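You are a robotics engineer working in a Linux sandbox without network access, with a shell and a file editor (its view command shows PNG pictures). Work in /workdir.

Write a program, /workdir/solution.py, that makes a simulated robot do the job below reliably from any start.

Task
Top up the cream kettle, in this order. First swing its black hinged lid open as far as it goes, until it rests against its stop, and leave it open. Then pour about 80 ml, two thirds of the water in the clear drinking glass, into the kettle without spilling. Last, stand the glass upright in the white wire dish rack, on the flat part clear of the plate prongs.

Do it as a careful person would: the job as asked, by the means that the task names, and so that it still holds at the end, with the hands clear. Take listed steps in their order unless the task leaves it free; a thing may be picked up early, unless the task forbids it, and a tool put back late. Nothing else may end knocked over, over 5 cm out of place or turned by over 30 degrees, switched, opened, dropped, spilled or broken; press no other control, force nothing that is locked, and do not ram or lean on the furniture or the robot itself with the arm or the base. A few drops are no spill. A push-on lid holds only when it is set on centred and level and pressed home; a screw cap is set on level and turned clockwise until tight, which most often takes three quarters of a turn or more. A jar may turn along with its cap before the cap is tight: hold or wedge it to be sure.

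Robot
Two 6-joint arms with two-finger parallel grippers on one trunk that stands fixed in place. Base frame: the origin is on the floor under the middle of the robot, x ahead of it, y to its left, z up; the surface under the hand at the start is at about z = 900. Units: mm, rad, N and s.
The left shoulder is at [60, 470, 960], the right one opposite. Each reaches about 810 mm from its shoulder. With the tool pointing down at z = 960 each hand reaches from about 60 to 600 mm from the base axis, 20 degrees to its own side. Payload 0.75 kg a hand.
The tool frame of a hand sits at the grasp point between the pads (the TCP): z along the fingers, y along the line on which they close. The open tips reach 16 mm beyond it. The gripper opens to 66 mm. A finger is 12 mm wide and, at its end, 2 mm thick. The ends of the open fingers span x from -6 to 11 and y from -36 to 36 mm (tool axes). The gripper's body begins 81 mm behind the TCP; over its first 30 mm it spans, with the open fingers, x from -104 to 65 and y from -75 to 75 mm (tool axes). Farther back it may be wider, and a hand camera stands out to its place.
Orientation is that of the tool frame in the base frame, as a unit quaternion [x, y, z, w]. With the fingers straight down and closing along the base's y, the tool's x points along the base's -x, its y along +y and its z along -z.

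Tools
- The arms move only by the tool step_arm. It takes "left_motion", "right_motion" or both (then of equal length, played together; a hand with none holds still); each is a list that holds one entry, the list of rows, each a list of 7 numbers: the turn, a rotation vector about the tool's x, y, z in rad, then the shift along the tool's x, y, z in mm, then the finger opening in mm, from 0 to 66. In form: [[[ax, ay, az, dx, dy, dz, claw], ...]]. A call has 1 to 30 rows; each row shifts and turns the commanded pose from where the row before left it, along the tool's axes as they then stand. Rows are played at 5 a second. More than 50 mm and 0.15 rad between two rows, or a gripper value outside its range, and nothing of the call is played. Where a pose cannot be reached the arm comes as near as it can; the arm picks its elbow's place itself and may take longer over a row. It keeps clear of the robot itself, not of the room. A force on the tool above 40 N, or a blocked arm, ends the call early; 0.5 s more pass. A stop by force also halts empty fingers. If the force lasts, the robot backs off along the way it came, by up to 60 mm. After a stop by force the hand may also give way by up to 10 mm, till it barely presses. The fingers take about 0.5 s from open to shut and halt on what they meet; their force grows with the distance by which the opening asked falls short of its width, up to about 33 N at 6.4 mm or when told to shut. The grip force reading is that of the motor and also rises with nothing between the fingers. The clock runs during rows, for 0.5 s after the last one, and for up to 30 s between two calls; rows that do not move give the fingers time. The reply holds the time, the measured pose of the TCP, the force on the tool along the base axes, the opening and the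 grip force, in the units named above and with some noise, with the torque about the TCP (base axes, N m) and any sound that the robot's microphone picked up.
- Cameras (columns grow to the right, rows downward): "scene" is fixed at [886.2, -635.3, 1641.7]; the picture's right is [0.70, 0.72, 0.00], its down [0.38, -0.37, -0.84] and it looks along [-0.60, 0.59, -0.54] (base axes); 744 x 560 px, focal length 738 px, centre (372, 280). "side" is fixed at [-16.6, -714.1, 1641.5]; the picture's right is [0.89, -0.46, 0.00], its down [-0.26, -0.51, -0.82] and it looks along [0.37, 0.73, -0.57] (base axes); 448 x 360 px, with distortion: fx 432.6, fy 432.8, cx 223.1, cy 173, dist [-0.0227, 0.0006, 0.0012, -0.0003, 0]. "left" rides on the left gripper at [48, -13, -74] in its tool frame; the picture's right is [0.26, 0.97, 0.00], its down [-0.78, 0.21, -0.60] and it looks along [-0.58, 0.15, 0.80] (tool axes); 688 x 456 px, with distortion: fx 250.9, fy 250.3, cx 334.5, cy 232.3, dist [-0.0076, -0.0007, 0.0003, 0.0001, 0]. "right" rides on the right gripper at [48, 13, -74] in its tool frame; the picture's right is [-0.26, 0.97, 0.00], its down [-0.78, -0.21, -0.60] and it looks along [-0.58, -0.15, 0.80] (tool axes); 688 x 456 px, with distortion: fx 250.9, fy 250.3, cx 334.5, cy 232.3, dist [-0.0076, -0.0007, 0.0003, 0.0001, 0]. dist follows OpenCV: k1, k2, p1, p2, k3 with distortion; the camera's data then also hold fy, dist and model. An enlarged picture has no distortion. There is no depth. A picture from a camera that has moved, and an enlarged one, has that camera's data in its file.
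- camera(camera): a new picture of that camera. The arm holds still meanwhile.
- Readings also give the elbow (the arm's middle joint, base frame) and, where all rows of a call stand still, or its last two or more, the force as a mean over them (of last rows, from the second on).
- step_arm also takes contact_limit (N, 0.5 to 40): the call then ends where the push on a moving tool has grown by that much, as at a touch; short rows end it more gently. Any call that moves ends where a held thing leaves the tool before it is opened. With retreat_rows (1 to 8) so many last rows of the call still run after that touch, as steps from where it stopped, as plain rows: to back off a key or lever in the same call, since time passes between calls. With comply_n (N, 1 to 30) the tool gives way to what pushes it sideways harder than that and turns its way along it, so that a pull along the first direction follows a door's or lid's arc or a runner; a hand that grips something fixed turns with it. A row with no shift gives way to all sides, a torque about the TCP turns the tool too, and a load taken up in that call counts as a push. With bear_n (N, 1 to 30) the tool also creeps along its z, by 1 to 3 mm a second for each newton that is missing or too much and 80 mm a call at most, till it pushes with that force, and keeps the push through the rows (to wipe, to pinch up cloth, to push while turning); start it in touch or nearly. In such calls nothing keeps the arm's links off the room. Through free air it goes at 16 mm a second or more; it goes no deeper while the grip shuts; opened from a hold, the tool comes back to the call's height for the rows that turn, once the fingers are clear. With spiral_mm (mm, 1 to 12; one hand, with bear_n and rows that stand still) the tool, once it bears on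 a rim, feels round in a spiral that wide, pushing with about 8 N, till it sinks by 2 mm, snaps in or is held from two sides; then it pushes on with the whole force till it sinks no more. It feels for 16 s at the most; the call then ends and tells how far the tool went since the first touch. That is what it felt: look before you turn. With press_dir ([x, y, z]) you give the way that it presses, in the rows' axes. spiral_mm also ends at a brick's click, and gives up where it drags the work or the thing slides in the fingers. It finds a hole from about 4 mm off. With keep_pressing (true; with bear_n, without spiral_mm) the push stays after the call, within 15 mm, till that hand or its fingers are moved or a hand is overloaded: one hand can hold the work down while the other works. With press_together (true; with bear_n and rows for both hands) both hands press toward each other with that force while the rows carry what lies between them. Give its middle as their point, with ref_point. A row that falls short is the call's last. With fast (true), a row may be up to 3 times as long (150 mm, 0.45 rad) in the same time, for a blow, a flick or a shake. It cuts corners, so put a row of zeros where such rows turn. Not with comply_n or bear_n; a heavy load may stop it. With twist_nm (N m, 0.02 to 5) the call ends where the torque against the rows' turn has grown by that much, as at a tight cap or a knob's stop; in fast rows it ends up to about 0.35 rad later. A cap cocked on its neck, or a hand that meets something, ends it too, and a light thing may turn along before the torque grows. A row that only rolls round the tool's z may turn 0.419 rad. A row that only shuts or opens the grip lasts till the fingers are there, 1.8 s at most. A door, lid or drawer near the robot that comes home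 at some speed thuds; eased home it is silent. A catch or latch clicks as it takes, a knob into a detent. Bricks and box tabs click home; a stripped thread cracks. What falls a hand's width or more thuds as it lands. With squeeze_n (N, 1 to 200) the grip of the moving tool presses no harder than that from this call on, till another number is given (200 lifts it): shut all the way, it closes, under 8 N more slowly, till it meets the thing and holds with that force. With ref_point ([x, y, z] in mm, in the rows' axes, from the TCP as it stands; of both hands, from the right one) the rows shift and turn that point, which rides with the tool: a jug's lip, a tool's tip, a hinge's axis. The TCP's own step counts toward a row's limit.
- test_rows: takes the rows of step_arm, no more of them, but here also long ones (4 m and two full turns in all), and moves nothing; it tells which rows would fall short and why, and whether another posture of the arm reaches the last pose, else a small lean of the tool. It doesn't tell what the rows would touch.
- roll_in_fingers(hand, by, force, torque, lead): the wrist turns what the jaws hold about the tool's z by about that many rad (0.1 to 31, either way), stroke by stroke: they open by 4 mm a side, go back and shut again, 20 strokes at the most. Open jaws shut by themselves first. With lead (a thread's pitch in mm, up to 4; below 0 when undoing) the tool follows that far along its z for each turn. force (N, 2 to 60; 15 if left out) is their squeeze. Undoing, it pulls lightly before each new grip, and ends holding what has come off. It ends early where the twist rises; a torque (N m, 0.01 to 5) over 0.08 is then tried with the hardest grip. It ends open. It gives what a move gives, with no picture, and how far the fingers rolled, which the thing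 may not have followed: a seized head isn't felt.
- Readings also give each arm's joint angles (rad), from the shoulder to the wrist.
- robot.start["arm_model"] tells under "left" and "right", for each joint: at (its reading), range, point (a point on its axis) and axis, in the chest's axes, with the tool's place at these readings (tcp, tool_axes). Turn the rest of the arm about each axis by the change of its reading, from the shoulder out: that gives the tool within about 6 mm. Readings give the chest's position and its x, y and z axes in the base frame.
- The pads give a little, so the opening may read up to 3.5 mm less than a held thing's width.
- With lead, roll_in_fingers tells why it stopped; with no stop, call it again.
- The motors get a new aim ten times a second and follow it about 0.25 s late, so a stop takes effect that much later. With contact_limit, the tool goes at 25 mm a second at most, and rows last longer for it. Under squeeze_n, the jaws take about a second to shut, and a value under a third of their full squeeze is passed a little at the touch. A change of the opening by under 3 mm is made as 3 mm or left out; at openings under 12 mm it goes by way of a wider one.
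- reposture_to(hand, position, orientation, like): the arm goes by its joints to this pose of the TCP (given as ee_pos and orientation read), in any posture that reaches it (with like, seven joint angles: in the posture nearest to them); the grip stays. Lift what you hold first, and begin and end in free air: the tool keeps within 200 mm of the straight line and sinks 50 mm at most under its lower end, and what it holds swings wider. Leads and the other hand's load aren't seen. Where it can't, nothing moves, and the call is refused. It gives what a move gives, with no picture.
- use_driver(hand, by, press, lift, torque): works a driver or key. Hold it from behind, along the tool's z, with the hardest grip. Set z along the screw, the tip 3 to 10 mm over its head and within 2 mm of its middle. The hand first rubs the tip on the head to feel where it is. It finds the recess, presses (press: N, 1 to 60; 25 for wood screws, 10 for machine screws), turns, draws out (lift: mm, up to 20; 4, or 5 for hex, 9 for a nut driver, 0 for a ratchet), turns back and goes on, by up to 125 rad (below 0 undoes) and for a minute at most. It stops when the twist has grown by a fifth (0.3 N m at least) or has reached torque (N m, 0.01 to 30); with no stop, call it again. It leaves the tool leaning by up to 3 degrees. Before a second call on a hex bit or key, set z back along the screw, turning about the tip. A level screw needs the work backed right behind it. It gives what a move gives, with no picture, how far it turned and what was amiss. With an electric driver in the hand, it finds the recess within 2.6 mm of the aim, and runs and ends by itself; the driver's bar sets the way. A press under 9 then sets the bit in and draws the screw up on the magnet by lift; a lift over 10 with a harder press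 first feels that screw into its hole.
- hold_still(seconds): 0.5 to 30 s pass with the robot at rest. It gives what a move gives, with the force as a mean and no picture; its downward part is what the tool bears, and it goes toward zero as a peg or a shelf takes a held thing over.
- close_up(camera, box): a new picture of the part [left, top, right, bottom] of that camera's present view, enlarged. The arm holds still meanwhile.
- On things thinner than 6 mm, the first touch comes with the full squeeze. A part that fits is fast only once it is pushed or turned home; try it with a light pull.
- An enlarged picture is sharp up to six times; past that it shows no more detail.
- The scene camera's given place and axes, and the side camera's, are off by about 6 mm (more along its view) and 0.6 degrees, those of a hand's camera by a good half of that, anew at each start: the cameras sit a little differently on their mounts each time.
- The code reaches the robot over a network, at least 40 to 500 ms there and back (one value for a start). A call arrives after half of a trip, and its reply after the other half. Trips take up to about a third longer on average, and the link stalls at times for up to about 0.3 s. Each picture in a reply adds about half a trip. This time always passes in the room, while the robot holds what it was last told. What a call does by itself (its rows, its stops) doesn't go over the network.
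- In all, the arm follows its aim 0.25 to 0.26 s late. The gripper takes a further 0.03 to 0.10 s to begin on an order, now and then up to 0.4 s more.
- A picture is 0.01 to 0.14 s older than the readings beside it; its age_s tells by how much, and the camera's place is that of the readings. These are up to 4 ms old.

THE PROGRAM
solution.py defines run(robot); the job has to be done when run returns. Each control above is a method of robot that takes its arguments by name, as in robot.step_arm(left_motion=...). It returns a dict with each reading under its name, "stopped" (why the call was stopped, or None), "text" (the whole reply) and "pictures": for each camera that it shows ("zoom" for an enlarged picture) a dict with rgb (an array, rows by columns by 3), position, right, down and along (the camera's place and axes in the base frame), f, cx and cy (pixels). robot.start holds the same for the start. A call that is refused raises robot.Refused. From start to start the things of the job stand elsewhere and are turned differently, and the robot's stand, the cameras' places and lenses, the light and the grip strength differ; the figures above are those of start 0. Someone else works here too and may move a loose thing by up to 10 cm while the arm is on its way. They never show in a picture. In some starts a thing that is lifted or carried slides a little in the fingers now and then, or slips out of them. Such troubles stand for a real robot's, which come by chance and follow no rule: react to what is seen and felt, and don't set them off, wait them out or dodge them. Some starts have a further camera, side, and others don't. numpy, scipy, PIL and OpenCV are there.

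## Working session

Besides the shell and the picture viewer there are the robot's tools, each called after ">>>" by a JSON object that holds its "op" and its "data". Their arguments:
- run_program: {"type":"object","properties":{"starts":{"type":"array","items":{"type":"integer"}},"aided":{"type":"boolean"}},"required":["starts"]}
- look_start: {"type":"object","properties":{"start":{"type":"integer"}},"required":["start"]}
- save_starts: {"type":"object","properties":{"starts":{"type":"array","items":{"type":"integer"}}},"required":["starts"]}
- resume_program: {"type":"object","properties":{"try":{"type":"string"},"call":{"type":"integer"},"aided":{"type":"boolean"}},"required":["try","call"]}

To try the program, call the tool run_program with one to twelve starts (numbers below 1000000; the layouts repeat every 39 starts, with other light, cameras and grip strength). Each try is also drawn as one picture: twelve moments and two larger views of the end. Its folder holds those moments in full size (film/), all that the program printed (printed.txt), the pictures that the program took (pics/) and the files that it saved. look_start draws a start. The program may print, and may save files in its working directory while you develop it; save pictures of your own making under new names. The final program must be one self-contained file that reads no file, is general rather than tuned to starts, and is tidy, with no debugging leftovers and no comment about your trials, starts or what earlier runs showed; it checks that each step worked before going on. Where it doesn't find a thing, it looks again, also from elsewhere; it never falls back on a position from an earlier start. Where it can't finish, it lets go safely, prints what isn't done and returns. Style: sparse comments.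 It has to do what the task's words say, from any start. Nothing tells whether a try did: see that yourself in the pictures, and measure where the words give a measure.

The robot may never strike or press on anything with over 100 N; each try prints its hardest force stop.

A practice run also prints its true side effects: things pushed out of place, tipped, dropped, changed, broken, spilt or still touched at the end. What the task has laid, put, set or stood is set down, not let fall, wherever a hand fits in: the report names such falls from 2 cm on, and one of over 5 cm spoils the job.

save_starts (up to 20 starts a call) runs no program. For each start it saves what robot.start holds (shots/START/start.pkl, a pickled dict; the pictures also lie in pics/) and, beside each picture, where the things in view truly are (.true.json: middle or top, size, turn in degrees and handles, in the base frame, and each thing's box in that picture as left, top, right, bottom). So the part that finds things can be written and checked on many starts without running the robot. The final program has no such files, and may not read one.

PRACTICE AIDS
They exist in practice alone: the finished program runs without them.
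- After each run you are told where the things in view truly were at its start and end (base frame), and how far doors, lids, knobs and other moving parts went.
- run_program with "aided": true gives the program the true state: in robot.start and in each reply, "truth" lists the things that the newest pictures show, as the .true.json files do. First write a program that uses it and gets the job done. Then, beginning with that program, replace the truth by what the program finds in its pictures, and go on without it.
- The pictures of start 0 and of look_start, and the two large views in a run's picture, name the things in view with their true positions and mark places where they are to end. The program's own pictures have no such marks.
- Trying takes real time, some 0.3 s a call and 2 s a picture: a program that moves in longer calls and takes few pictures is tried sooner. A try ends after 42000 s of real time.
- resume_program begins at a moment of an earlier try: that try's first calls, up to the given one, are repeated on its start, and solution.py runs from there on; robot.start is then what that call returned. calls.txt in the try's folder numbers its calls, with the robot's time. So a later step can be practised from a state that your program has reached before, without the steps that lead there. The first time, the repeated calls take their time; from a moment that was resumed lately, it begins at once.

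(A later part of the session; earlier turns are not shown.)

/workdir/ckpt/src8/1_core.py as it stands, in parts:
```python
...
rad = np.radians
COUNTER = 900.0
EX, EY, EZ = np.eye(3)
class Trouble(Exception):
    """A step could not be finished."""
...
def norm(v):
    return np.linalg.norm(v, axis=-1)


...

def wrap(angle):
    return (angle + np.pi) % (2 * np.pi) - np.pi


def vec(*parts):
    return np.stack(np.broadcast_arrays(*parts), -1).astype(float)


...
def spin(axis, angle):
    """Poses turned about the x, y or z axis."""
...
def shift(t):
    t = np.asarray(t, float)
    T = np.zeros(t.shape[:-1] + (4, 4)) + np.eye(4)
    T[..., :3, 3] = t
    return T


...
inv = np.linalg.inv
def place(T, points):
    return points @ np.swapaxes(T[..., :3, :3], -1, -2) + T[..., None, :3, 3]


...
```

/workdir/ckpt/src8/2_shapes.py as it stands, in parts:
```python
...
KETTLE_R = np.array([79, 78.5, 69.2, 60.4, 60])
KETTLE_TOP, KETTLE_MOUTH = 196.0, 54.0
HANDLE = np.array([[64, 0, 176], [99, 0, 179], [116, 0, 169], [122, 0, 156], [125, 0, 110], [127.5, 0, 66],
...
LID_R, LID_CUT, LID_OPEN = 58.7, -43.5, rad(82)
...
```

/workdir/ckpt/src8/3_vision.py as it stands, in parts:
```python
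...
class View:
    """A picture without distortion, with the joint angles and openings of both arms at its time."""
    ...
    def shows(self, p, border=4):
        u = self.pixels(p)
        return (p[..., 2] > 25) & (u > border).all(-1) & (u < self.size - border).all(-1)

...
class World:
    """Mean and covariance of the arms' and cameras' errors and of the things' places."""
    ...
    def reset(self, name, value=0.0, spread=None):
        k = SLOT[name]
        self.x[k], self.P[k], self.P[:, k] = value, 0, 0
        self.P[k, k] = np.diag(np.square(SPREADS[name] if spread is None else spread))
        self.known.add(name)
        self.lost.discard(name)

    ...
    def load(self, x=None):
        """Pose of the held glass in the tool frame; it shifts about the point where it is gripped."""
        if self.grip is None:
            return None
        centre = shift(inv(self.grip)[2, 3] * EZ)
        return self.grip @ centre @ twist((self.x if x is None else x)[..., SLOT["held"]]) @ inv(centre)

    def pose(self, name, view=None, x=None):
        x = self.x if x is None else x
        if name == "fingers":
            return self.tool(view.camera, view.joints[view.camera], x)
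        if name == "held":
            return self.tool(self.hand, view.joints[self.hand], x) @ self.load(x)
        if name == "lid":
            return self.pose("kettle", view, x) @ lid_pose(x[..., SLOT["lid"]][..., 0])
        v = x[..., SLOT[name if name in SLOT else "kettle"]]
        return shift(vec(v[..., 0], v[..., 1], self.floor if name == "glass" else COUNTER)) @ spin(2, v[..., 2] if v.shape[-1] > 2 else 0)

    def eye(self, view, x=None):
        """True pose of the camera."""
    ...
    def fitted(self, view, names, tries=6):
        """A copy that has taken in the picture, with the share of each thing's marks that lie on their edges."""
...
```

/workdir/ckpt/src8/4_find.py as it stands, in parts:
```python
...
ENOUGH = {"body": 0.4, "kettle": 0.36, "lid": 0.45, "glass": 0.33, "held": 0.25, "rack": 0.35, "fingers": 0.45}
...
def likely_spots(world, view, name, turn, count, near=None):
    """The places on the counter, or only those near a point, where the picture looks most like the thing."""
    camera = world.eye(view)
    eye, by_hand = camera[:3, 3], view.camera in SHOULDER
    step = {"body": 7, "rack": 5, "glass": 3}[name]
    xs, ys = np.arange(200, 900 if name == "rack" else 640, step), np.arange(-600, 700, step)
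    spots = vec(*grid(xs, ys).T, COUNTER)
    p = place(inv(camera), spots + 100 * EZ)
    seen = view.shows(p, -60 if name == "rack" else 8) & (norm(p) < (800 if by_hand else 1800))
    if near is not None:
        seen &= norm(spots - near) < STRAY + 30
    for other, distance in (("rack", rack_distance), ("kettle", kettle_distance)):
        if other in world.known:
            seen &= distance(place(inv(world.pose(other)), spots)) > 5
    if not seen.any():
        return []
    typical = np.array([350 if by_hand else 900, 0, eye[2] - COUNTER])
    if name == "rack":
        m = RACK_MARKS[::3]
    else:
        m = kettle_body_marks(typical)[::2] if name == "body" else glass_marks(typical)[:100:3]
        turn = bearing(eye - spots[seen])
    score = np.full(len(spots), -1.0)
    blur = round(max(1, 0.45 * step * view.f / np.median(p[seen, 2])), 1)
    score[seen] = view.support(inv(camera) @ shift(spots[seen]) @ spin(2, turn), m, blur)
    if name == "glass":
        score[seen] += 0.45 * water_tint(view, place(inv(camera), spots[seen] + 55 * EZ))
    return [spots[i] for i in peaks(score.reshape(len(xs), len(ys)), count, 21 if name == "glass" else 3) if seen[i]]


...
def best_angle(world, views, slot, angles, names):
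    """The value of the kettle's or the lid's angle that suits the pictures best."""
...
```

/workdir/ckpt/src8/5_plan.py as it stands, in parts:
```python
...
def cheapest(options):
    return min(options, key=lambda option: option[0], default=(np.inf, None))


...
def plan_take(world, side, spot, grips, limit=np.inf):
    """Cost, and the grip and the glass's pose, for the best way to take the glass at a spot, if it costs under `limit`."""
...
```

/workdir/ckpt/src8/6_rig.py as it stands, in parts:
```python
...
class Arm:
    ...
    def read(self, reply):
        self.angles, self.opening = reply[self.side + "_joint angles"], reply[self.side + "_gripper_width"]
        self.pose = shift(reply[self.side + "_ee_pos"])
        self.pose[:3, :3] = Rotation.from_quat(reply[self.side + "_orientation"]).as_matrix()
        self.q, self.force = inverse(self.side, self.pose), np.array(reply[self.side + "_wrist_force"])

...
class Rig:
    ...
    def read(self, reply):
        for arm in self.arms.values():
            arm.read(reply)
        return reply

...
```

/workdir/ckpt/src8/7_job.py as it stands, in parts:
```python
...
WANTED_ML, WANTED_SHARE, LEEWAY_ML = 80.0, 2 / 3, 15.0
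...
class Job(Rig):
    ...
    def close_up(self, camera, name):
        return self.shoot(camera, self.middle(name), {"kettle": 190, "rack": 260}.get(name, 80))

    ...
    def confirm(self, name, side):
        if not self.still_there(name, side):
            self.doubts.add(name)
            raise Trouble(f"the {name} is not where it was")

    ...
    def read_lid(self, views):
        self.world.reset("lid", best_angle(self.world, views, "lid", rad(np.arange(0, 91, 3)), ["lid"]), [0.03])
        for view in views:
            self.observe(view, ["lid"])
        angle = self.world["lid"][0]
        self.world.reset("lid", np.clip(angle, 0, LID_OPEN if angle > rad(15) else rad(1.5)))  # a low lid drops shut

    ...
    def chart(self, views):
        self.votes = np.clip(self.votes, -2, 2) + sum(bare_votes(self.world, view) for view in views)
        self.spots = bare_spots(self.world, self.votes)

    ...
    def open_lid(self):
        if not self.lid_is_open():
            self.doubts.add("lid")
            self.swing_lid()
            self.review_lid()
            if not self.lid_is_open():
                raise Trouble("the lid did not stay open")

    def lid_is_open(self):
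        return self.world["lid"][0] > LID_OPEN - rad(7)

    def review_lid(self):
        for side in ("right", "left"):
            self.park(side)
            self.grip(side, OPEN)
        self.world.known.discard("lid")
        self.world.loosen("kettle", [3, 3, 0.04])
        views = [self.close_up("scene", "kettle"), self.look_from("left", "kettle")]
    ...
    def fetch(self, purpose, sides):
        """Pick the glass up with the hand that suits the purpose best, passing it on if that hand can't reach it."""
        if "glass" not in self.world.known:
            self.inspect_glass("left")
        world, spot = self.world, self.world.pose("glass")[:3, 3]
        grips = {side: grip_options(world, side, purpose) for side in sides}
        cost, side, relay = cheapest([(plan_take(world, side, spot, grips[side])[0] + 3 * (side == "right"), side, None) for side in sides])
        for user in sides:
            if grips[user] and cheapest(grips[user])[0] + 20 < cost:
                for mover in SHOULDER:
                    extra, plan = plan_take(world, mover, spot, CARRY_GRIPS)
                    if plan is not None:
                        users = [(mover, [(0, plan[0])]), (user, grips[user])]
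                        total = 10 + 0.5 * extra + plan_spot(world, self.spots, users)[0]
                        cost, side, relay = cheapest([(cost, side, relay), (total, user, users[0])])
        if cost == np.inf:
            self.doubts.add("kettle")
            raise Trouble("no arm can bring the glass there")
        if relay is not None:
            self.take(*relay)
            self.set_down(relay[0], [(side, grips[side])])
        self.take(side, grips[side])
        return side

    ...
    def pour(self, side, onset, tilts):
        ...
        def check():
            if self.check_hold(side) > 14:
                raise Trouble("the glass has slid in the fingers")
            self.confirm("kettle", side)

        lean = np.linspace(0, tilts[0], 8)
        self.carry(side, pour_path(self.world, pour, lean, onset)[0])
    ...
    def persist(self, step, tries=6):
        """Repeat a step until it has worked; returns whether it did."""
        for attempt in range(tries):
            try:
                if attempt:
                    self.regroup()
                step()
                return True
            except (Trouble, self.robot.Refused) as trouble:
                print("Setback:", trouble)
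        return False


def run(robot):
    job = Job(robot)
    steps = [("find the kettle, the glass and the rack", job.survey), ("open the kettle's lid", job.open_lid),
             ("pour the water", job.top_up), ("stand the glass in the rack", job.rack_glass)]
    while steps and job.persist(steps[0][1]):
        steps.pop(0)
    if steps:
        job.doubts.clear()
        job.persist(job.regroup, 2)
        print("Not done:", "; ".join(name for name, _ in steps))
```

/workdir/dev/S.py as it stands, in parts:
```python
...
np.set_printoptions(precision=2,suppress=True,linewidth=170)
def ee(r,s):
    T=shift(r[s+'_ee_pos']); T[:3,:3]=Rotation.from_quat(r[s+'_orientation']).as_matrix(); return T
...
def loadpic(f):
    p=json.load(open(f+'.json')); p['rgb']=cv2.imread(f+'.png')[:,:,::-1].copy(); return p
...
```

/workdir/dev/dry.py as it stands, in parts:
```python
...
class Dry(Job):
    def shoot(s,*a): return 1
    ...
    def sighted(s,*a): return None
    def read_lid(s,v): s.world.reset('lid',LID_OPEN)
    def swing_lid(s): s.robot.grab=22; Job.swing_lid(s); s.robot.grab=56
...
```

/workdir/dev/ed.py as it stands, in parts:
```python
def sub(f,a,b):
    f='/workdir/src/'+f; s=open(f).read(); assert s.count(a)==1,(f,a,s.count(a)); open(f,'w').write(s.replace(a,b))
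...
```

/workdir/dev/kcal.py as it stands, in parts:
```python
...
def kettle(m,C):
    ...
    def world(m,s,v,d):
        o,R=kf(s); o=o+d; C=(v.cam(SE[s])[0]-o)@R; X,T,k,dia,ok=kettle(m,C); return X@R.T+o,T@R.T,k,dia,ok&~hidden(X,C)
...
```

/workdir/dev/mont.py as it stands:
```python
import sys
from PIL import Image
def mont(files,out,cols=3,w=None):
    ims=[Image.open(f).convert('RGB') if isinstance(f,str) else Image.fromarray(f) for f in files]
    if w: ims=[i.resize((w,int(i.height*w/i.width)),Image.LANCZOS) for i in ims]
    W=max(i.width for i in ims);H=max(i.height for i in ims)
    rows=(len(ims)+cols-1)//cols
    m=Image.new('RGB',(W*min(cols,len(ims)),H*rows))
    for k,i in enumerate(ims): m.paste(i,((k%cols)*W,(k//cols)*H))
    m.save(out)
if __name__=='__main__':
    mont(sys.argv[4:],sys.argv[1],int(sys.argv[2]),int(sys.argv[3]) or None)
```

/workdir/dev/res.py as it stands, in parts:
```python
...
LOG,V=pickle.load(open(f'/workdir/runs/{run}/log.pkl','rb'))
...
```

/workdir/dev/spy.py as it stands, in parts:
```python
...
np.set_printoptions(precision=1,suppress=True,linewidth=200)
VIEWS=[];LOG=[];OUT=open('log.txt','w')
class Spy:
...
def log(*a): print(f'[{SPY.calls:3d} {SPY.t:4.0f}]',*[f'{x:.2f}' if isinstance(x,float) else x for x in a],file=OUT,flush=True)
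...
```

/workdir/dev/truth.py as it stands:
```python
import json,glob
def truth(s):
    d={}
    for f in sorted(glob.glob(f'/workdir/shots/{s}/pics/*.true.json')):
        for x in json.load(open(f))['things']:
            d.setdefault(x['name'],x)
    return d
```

```bash
cd /workdir; cat src/*.py > /tmp/final.py; python - <<'E'
import ast,re,collections
s=open('/tmp/final.py').read(); t=ast.parse(s)
words=collections.Counter(re.findall(r'[A-Za-z_]\w*',s))
defs=[n.name for n in ast.walk(t) if isinstance(n,(ast.FunctionDef,ast.ClassDef))]
for n in t.body:
    if isinstance(n,ast.Assign): defs+=[x.id for tg in n.targets for x in ast.walk(tg) if isinstance(x,ast.Name)]
    if isinstance(n,(ast.Import,ast.ImportFrom)): defs+=[(a.asname or a.name) for a in n.names]
print('unused',[d for d in defs if words[d]<2])
for f in ast.walk(t):
    if isinstance(f,ast.FunctionDef):
        st={x.id for x in ast.walk(f) if isinstance(x,ast.Name) and isinstance(x.ctx,ast.Store)}|{a.arg for a in f.args.args}
        ld={x.id for x in ast.walk(f) if isinstance(x,ast.Name) and isinstance(x.ctx,ast.Load)}
        if st-ld-{'_','self'}: print(f.name,st-ld-{'_','self'})
L=s.split('\n'); print(len(L),'lines; long:',[(i+1,len(l)) for i,l in enumerate(L) if len(l)>132])
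print([l.strip() for l in L if '#' in l and '-----' not in l])
print([l.strip() for l in L if 'print(' in l or 'open(' in l or 'truth' in l])
E
sed -n 141,200p src/1_core.py; sed -n 200,300p src/2_shapes.py; sed -n 55,150p src/7_job.py
```

```text
unused ['wrap', '__getitem__', 'KETTLE_MOUTH']
1935 lines; long: [(560, 138), (964, 133), (1086, 134), (1813, 140)]
['# Kettle frame: on the counter under its axis, x toward the handle. Rack frame: flat part at x < 0.', '# One finger in the tool frame, y counted from its pad: the ends of its inner edge, its outer edge and its tip.', 'WEIR = 0.036  # the flow over the lip in ml a second, per square of the ml above it', 'self.known, self.lost = set(), set()  # a lost thing keeps its last place', "self.hand, self.grip = None, None  # who holds the glass, and its pose in that tool's frame", 'self.floor = COUNTER  # what the glass stands on', 'STRAY = 100.0  # how far someone else may move a thing', 'while name == "rack" and found and found[0][0] > reached + 0.04:  # its wires repeat, so a fit may be some wires off', 'CUPBOARD = 450.0, 1500.0  # wall cupboards may hang beyond this x and z', 'FREE, CARRY, SLOW = 30.0, 20.0, 7.0  # paces in mm a row', 'GIVE = rad([0.4, 0.33, 0.23, 1.25, 0.75, 1.0])  # of the joints, per N m', "SAG = 0.4  # the share of the arm's weight that its motors don't make up for", 'SHAPE = {"kettle": "body", "rack": "rack", "glass": "glass"}  # what a search goes by', 'PIVOT, SLIDE = np.r_[rad([1, 4, 0]), 0, 0, 0], np.r_[rad([0.7, 6, 0]), 3, 0.5, 14]  # how the glass may move in the fingers', 'self.votes, self.spots = 0, []  # where the counter is bare, and where the glass may be set down', 'self.doubts = set()  # what has to be searched for before the job goes on', 'self.full = None  # the water in the glass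 before any was poured', 'self.world.reset("lid", np.clip(angle, 0, LID_OPEN if angle > rad(15) else rad(1.5)))  # a low lid drops shut', '# Where the low view is no good, a second look from above that finds the glass unmoved has to do.']
['if not self.lid_is_open():', 'if not self.lid_is_open():', 'def lid_is_open(self):', 'print(f"Poured {self.full - left:.0f} of {self.full:.0f} ml.")', 'print("Setback:", trouble)', 'print("Not done:", "; ".join(name for name, _ in steps))']


def glass_distance(p):
    return outside(norm(p[..., :2]) - GLASS_R.max(), p[..., 2] - GLASS_H)


def rack_distance(p):
    x, y, z = np.moveaxis(p, -1, 0)
    fence = outside(abs(outside(abs(x) - 136, abs(y) - 186) - 19) - 5, z - 129)
    prongs = outside(abs(x - 49) - 54, abs(y - 10) - 107, z - PRONG_TOP)
    return np.minimum(np.minimum(fence, prongs), outside(abs(x) - 168, abs(y) - 223, z - RACK_FLOOR))


# ---------------------------------------------------------------- water

def bore(z):
    return np.interp(z, GLASS_Z, GLASS_R) - WALL


def volume_below(point, tilt):
    """How much of the tilted glass's inside lies lower than a point of it."""
    size = 1.5
    across = np.arange(-30, 30, size) + size / 2
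    cells = grid(across, across, np.arange(GLASS_FLOOR + size / 2, GLASS_H, size))
    depth = (cells[norm(cells[:, :2]) < bore(cells[:, 2])] - point) @ [np.sin(tilt), 0, -np.cos(tilt)]
    return np.clip(depth / size + 0.5, 0, 1).sum() * size ** 3 / 1000


TILTS = rad(np.arange(100, 10, -2.0))
CAPACITY = [volume_below([bore(GLASS_H), 0, GLASS_H], tilt) for tilt in TILTS]
WEIR = 0.036  # the flow over the lip in ml a second, per square of the ml above it
ROW_TIME = 0.2


def pouring_tilts(volume, keep):
    """The tilt at which water starts to run, and the tilts, row by row, that leave `keep` in the glass.

    A trickle would cling to the glass and drip off beside the kettle, so the pour is brisk and ends sharply.
    """
    onset = np.interp(volume, CAPACITY, TILTS)
    ready = onset - rad(12)

    def rows(last):
        out = np.linspace(ready + rad(2), last, 1 + int((last - ready) / rad(4)))
        return np.r_[ready, out, [last] * 3, np.arange(last - rad(8), ready, -rad(8)), ready, ready]

    def kept(last):
        left = volume
        for capacity in np.interp(-rows(last), -TILTS, CAPACITY):
            excess = max(left - capacity, 0)
            left -= excess - excess / (1 + WEIR * excess * ROW_TIME)
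        return left

    return onset, rows(min(np.arange(onset, rad(95), rad(0.25)), key=lambda last: abs(kept(last) - keep)))


    def still_there(self, name, side):
        """Whether the hand's camera or a fixed one shows the thing at its known place."""
        if name in self.observe(self.shoot(side)):
            return True
        return any(name in self.observe(self.close_up(camera, name)) for camera in self.fixed)

    def confirm(self, name, side):
        if not self.still_there(name, side):
            self.doubts.add(name)
            raise Trouble(f"the {name} is not where it was")

    def sighted(self, name, cameras):
        """The world with a thing where these cameras show it near its last place, or None."""
        world = self.world.copy()
        world.forget(name)
        return located(world, [self.shoot(camera) for camera in cameras], SHAPE[name], world[name][2], world.pose(name)[:3, 3])

    def route(self, side, goal):
        """Before a way past the kettle is planned, see that nobody has moved it."""
        if {"kettle", "lid"} <= self.world.known and "kettle" not in self.doubts:
            now = self.sighted("kettle", self.fixed)
            if now is not None and norm(now["kettle"][:2] - self.world["kettle"][:2]) > 25:
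                self.confirm("kettle", side)
        return super().route(side, goal)

    def search_views(self, missing):
        """Lists of pictures of the counter from ever more places, enlarged where the glass may be."""
        views = [self.shoot("scene")]
        self.world.reset("scene")
        self.observe(views[0])
        for side, posture in SEARCH_POSTURES:
            if side != self.world.hand:
                self.park(OTHER[side])
                self.travel(side, np.array(posture))
                views = views[:1] + views[1:][-1:] + [self.shoot(side)]
                self.observe(views[-1])
                yield views
                for view in views[-1], views[0]:
                    for spot in likely_spots(self.world, view, "glass", 0, 2) if missing == ["glass"] else []:
                        yield [self.shoot(camera, spot + 56 * EZ, 110) for camera in (side, "scene")]

    def find(self, *names):
        """Search the counter for things."""
        missing = list(names)
        self.world.forget(*names, *(["lid"] if "kettle" in names else []))
        if "glass" in names:
            self.world.floor = COUNTER
        for views in self.search_views(missing):
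            for name in list(missing):
                for turn in rad([0, 180, 90, 270]) if name == "rack" else [0]:
                    world = located(self.world, views, SHAPE[name], turn)
                    if world is not None:
                        self.world = world
                        missing.remove(name)
                        break
            if not missing:
                break
        else:
            raise Trouble("could not find the " + " and the ".join(missing))
        if "kettle" in names and not self.study_kettle(views[-1:]):
            raise Trouble("what was taken for the kettle is something else")

    def find_again(self, name):
        """Look for a moved thing near its old place before any arm stirs; failing that, lift the hands and search."""
        self.doubts.add(name)
        self.world.forget(name, *(["lid"] if name == "kettle" else []))
        world = self.sighted(name, [*self.fixed, *self.arms])
        self.world = world or self.world
        if world is None or name == "kettle" and not self.study_kettle([]):
            for side in self.arms:
                self.rise(side)
            self.find(name)
        self.doubts.discard(name)

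    def study_kettle(self, views):
        """Look at the kettle from both sides to tell where its handle is and how its lid stands; returns whether it is there."""
        for side in self.arms:
            if side != self.world.hand:
                self.park(OTHER[side])
                for roll in (0.5, -0.5):
                    view = self.look_from(side, "kettle", roll)
                    if view is not None:
                        self.observe(view, ["rack", "body", "glass", "fingers"])
                        views.append(view)
        views.append(self.close_up("scene", "kettle"))
        self.world["kettle"][2] = best_angle(self.world, views, "kettle", rad(np.arange(0, 360, 5)), ["ends"])
        self.world.loosen("kettle", [0.5, 0.5, 0.06])
        if sum(bool(self.observe(view, ["kettle"])) for view in views[::-1]) < len(views) / 2:
            self.world.forget("kettle")
            return False
        self.read_lid(views)
        self.chart(views)
        return True

    def read_lid(self, views):
        self.world.reset("lid", best_angle(self.world, views, "lid", rad(np.arange(0, 91, 3)), ["lid"]), [0.03])
```

```bash
cd /workdir/dev; cat > t21.py <<'E'
from S import *
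from collections import Counter
C=Counter()
for r in sys.argv[1:]:
    d=f'/workdir/runs/{r}'; LOG,V=pickle.load(open(d+'/log.pkl','rb'))
    fs=[f[:-4] for f in sorted(glob.glob(d+'/pics/*.png')) if '/000_' not in f]
    done=set()
    for n,tag,cam,joints,op,wd,tr in V:
        if cam not in('scene','side') or n in done or 'kettle' not in wd['known'] or n>len(fs) or tag not in('<genexpr>','study_kettle'): continue
        done.add(n); w=World(); w.__dict__.update(wd); v=View(cam,loadpic(fs[n-1]),joints,op)
        if 'kettle lid' not in tr or not v.shows(place(inv(w.eye(v)),(w.pose('kettle')[:3,3]+200*EZ)[None]),60)[0]: continue
        k=tr['kettle']; a=rad(k['yaw']); true=np.array(k['centre'][:2])-31*np.array([np.cos(a),np.sin(a)])
        if norm(w['kettle'][:2]-true)>20 or abs(wrap(w['kettle'][2]-a))>.2: continue
        now=tr['kettle lid']['now']; w.reset('lid',LID_OPEN,[.02])
        share=w.fitted(v,['kettle','lid'])[1].get('lid')
        b=best_angle(w,[v],'lid',np.array([LID_OPEN,0]),['lid'])
        key=('open' if now>70 else 'shut',cam,'hidden' if share is None else 'fits' if share>ENOUGH['lid'] else 'nofit','says shut' if b==0 else 'says open','held' if w.hand else '')
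        C[key]+=1
        if now>70 and key[2]!='fits' and b==0: print(r,n,key,share)
for k in sorted(C): print(k,C[k])
E
timeout 560 python t21.py $(cd ../runs; ls -d 028_* 029_* 032_*)
```

```text
('open', 'scene', 'fits', 'says open', '') 55
('open', 'scene', 'fits', 'says open', 'held') 62
('open', 'scene', 'fits', 'says shut', '') 4
('open', 'scene', 'fits', 'says shut', 'held') 10
('open', 'scene', 'nofit', 'says open', 'held') 1
('shut', 'scene', 'hidden', 'says open', '') 2
('shut', 'scene', 'hidden', 'says shut', '') 1
('shut', 'scene', 'nofit', 'says open', '') 3
('shut', 'scene', 'nofit', 'says shut', '') 94
```

```bash
cd /workdir/dev; python - <<'E'
from ed import *
sub('7_job.py','''                raise Trouble("the lid did not stay open")

''','''                raise Trouble("the lid did not stay open")
        self.confirm_lid()

    def confirm_lid(self):
        views = [self.close_up(camera, "kettle") for camera in self.fixed]
        fits = any(self.world.fitted(view, ["kettle", "lid"])[1].get("lid", 0) > ENOUGH["lid"] for view in views)
        if not fits and best_angle(self.world, views, "lid", [LID_OPEN, 0], ["lid"]) == 0:
            self.doubts.add("lid")
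            raise Trouble("the lid is no longer seen to be open")

''')
sub('7_job.py','''                raise Trouble("the glass has slid in the fingers")
            self.confirm("kettle", side)
''','''                raise Trouble("the glass has slid in the fingers")
            self.confirm("kettle", side)
            self.confirm_lid()
''')
sub('7_job.py','''("stand the glass in the rack", job.rack_glass)]''','''("stand the glass in the rack", job.rack_glass),
             ("leave the lid open", job.open_lid)]''')
sub('7_job.py','''        print(f"Poured {self.full - left:.0f} of {self.full:.0f} ml.")
''','''        print(f"Poured {self.full - left:.0f} of {self.full:.0f} ml" + ", which is too much" * bool(left < keep - LEEWAY_ML))
''')
sub('7_job.py','except (Trouble, self.robot.Refused) as trouble:','except (Trouble, self.robot.Refused, np.linalg.LinAlgError) as trouble:')
sub('7_job.py','''        cost, side, relay = cheapest([(plan_take(world, side, spot, grips[side])[0] + 3 * (side == "right"), side, None) for side in sides])
''','''        direct = [(plan_take(world, side, spot, grips[side])[0] + 3 * (side == "right"), side, None) for side in sides]
        cost, side, relay = cheapest(direct)
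''')
sub('7_job.py','''"""Look at the kettle from both sides to tell where its handle is and how its lid stands; returns whether it is there."""''','''"""Look from both sides to tell how the kettle's handle and lid stand; returns whether it is the kettle."""''')
sub('3_vision.py','''        return shift(vec(v[..., 0], v[..., 1], self.floor if name == "glass" else COUNTER)) @ spin(2, v[..., 2] if v.shape[-1] > 2 else 0)
''','''        if name == "glass":
            return shift(vec(v[..., 0], v[..., 1], self.floor))
        return shift(vec(v[..., 0], v[..., 1], COUNTER)) @ spin(2, v[..., 2])
''')
sub('2_shapes.py','KETTLE_TOP, KETTLE_MOUTH = 196.0, 54.0','KETTLE_TOP = 196.0')
sub('1_core.py','''def wrap(angle):
    return (angle + np.pi) % (2 * np.pi) - np.pi


''','')
sub('../dev/spy.py','VIEWS=[];LOG=[]','def wrap(a): return (a+np.pi)%(2*np.pi)-np.pi\nVIEWS=[];LOG=[]')
sub('../dev/S.py','def ee(r,s):','def wrap(a): return (a+np.pi)%(2*np.pi)-np.pi\ndef ee(r,s):')
sub('../dev/dry.py','    def read_lid(s,v)','    def confirm_lid(s): pass\n    def read_lid(s,v)')
E
python dry.py 0 6 | cut -c1-150
cat > x10.py <<'E'
def experiment(job):
    job.chart([job.shoot(c) for c in job.fixed])
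    job.world.reset('lid',LID_OPEN)
    print(job.persist(job.open_lid))
E
grep -n "read_lid lid" ../runs/032_start1040/log.txt | head -7; python res.py 032_start1040 7 x10.py
```

```text
0 ok lid:r l(35,39) pour:l c7 d-60 e8 l(70,52) berth c21 [-57. 100.] [-43.  26.] rack=37@46 rackT=33@52 looks4 rows889 room0.18 cpu21
6 ok lid:l l(38,42) r(26,43) pour:r c7 d60 e8 l(65,52) berth c11 [-57. 130.] [35. 14.] looks4 rows1126 room0.18 cpu41
21:[ 15   37]   see 3 left read_lid lid 0.88
22:[ 15   37]   see 4 left read_lid lid 0.84
23:[ 15   37]   see 5 right read_lid lid 0.83
24:[ 15   37]   see 6 right read_lid lid 0.82
25:[ 15   37]   see 7 scene* read_lid lid 0.99
57:[ 75  156]   see 23 scene* read_lid lid 0.81
58:[ 75  156]   see 24 left read_lid lid 0.79
call 15
```

>>> {"op": "resume_program", "data": {"try": "032_start1040", "call": 15, "aided": true}}

```text
start 1040: the program ran to its end; ended at 178 s after 77 calls; force stops 0; side effects: none; picture: runs/033_start1040/film.png
truly, at the start (base frame, mm): kettle lid middle [327.0, 13.0, 1099.0], turned to -0.0 degrees (shut 0.0, open 82.0); drinking glass middle [410.0, 380.0, 956.0], turned -163.0 degrees; kettle middle [340.0, -12.0, 998.0], turned -62.0 degrees; rack top [595.0, 360.0, 928.0], turned -90.0 degrees; sponge middle [450.0, 655.0, 916.0]; dishwasher tablet middle [573.0, -458.0, 911.0], turned -80.0 degrees; dishwasher tablet middle [570.0, -420.0, 911.0], turned -83.0 degrees; tablet dish middle [570.0, -420.0, 917.0], turned -86.0 degrees; dishwasher tablet middle [567.0, -382.0, 911.0], turned -86.0 degrees; dishwasher program dial middle [255.0, 390.0, 777.0], turned to 0.0 degrees (shut 0.0, open 240.0); steel scourer middle [563.0, 656.0, 915.0]; mug middle [565.0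, -275.0, 947.0], turned -130.0 degrees; carrot end middle [595.0, -650.0, 918.0], turned 50.0 degrees; carrot end middle [615.0, -615.0, 914.0], turned -80.0 degrees; side plate middle [615.0, -640.0, 910.0], turned -90.0 degrees; washing-up liquid middle [665.0, 655.0, 1012.0], turned -15.0 degrees
truly, at the end (base frame, mm): kettle lid middle [350.0, -31.0, 1156.0], turned to 82.0 degrees (shut 0.0, open 82.0); drinking glass middle [410.0, 380.0, 956.0], turned -163.0 degrees; kettle middle [340.0, -12.0, 998.0], turned -62.0 degrees; rack top [595.0, 360.0, 928.0], turned -90.0 degrees; dishwasher tablet middle [573.0, -458.0, 911.0], turned -80.0 degrees; dishwasher tablet middle [570.0, -420.0, 911.0], turned -83.0 degrees; tablet dish middle [570.0, -420.0, 917.0], turned -86.0 degrees; kettle switch middle [265.0, -78.0, 922.0], turned to 0.0 degrees (shut 0.0, open 14.0); dishwasher tablet middle [567.0, -382.0, 911.0], turned -86.0 degrees; mug middle [565.0, -275.0, 947.0], turned -130.0 degrees; carrot end middle [595.0, -650.0, 918.0], turned 50.0 degrees; carrot end middle [615.0, -615.0, 914.0], turned -80.0 degrees; side plate middle [615.0, -640.0, 910.0], turned -90.0 degrees; teaspoon middle [665.0, -460.0, 907.0], turned -82.0 degrees
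truly, parts that move: kettle lid turns from 0 (shut) to 82 (open) degrees: -0 at the start, -0 to 82 on the way, 82 at the end; dishwasher program dial turns from 0 (shut) to 240 (open) degrees: 0 at the start, 0 to 0 on the way, 0 at the end; kettle switch turns from 0 (shut) to 14 (open) degrees: -0 at the start, -0 to -0 on the way, 0 at the end; top kitchen unit drawer slides from 0 (shut) to 460 (open) mm: 0 at the start, 0 to 0 on the way, 0 at the end
Setback: the lid is no longer seen to be open
True
```

```bash
cd /workdir; cat src/*.py > solution.py; cp -r src ckpt/src9; python -c "
import runpy; m=runpy.run_path('solution.py'); print('run' in m)"; grep -c "" solution.py; grep -n "truth\|pickle\|open(" solution.py | grep -v "is_open"; md5sum solution.py; python -c "print([n%39 for n in (2000,2003,2006,2009,2012,2015,2018,2021,2024,2027,2030,2033)])"
```

```text
True
1943
41c5fda43176d828fd9ab155b0bb04a8  solution.py
[11, 14, 17, 20, 23, 26, 29, 32, 35, 38, 2, 5]
```

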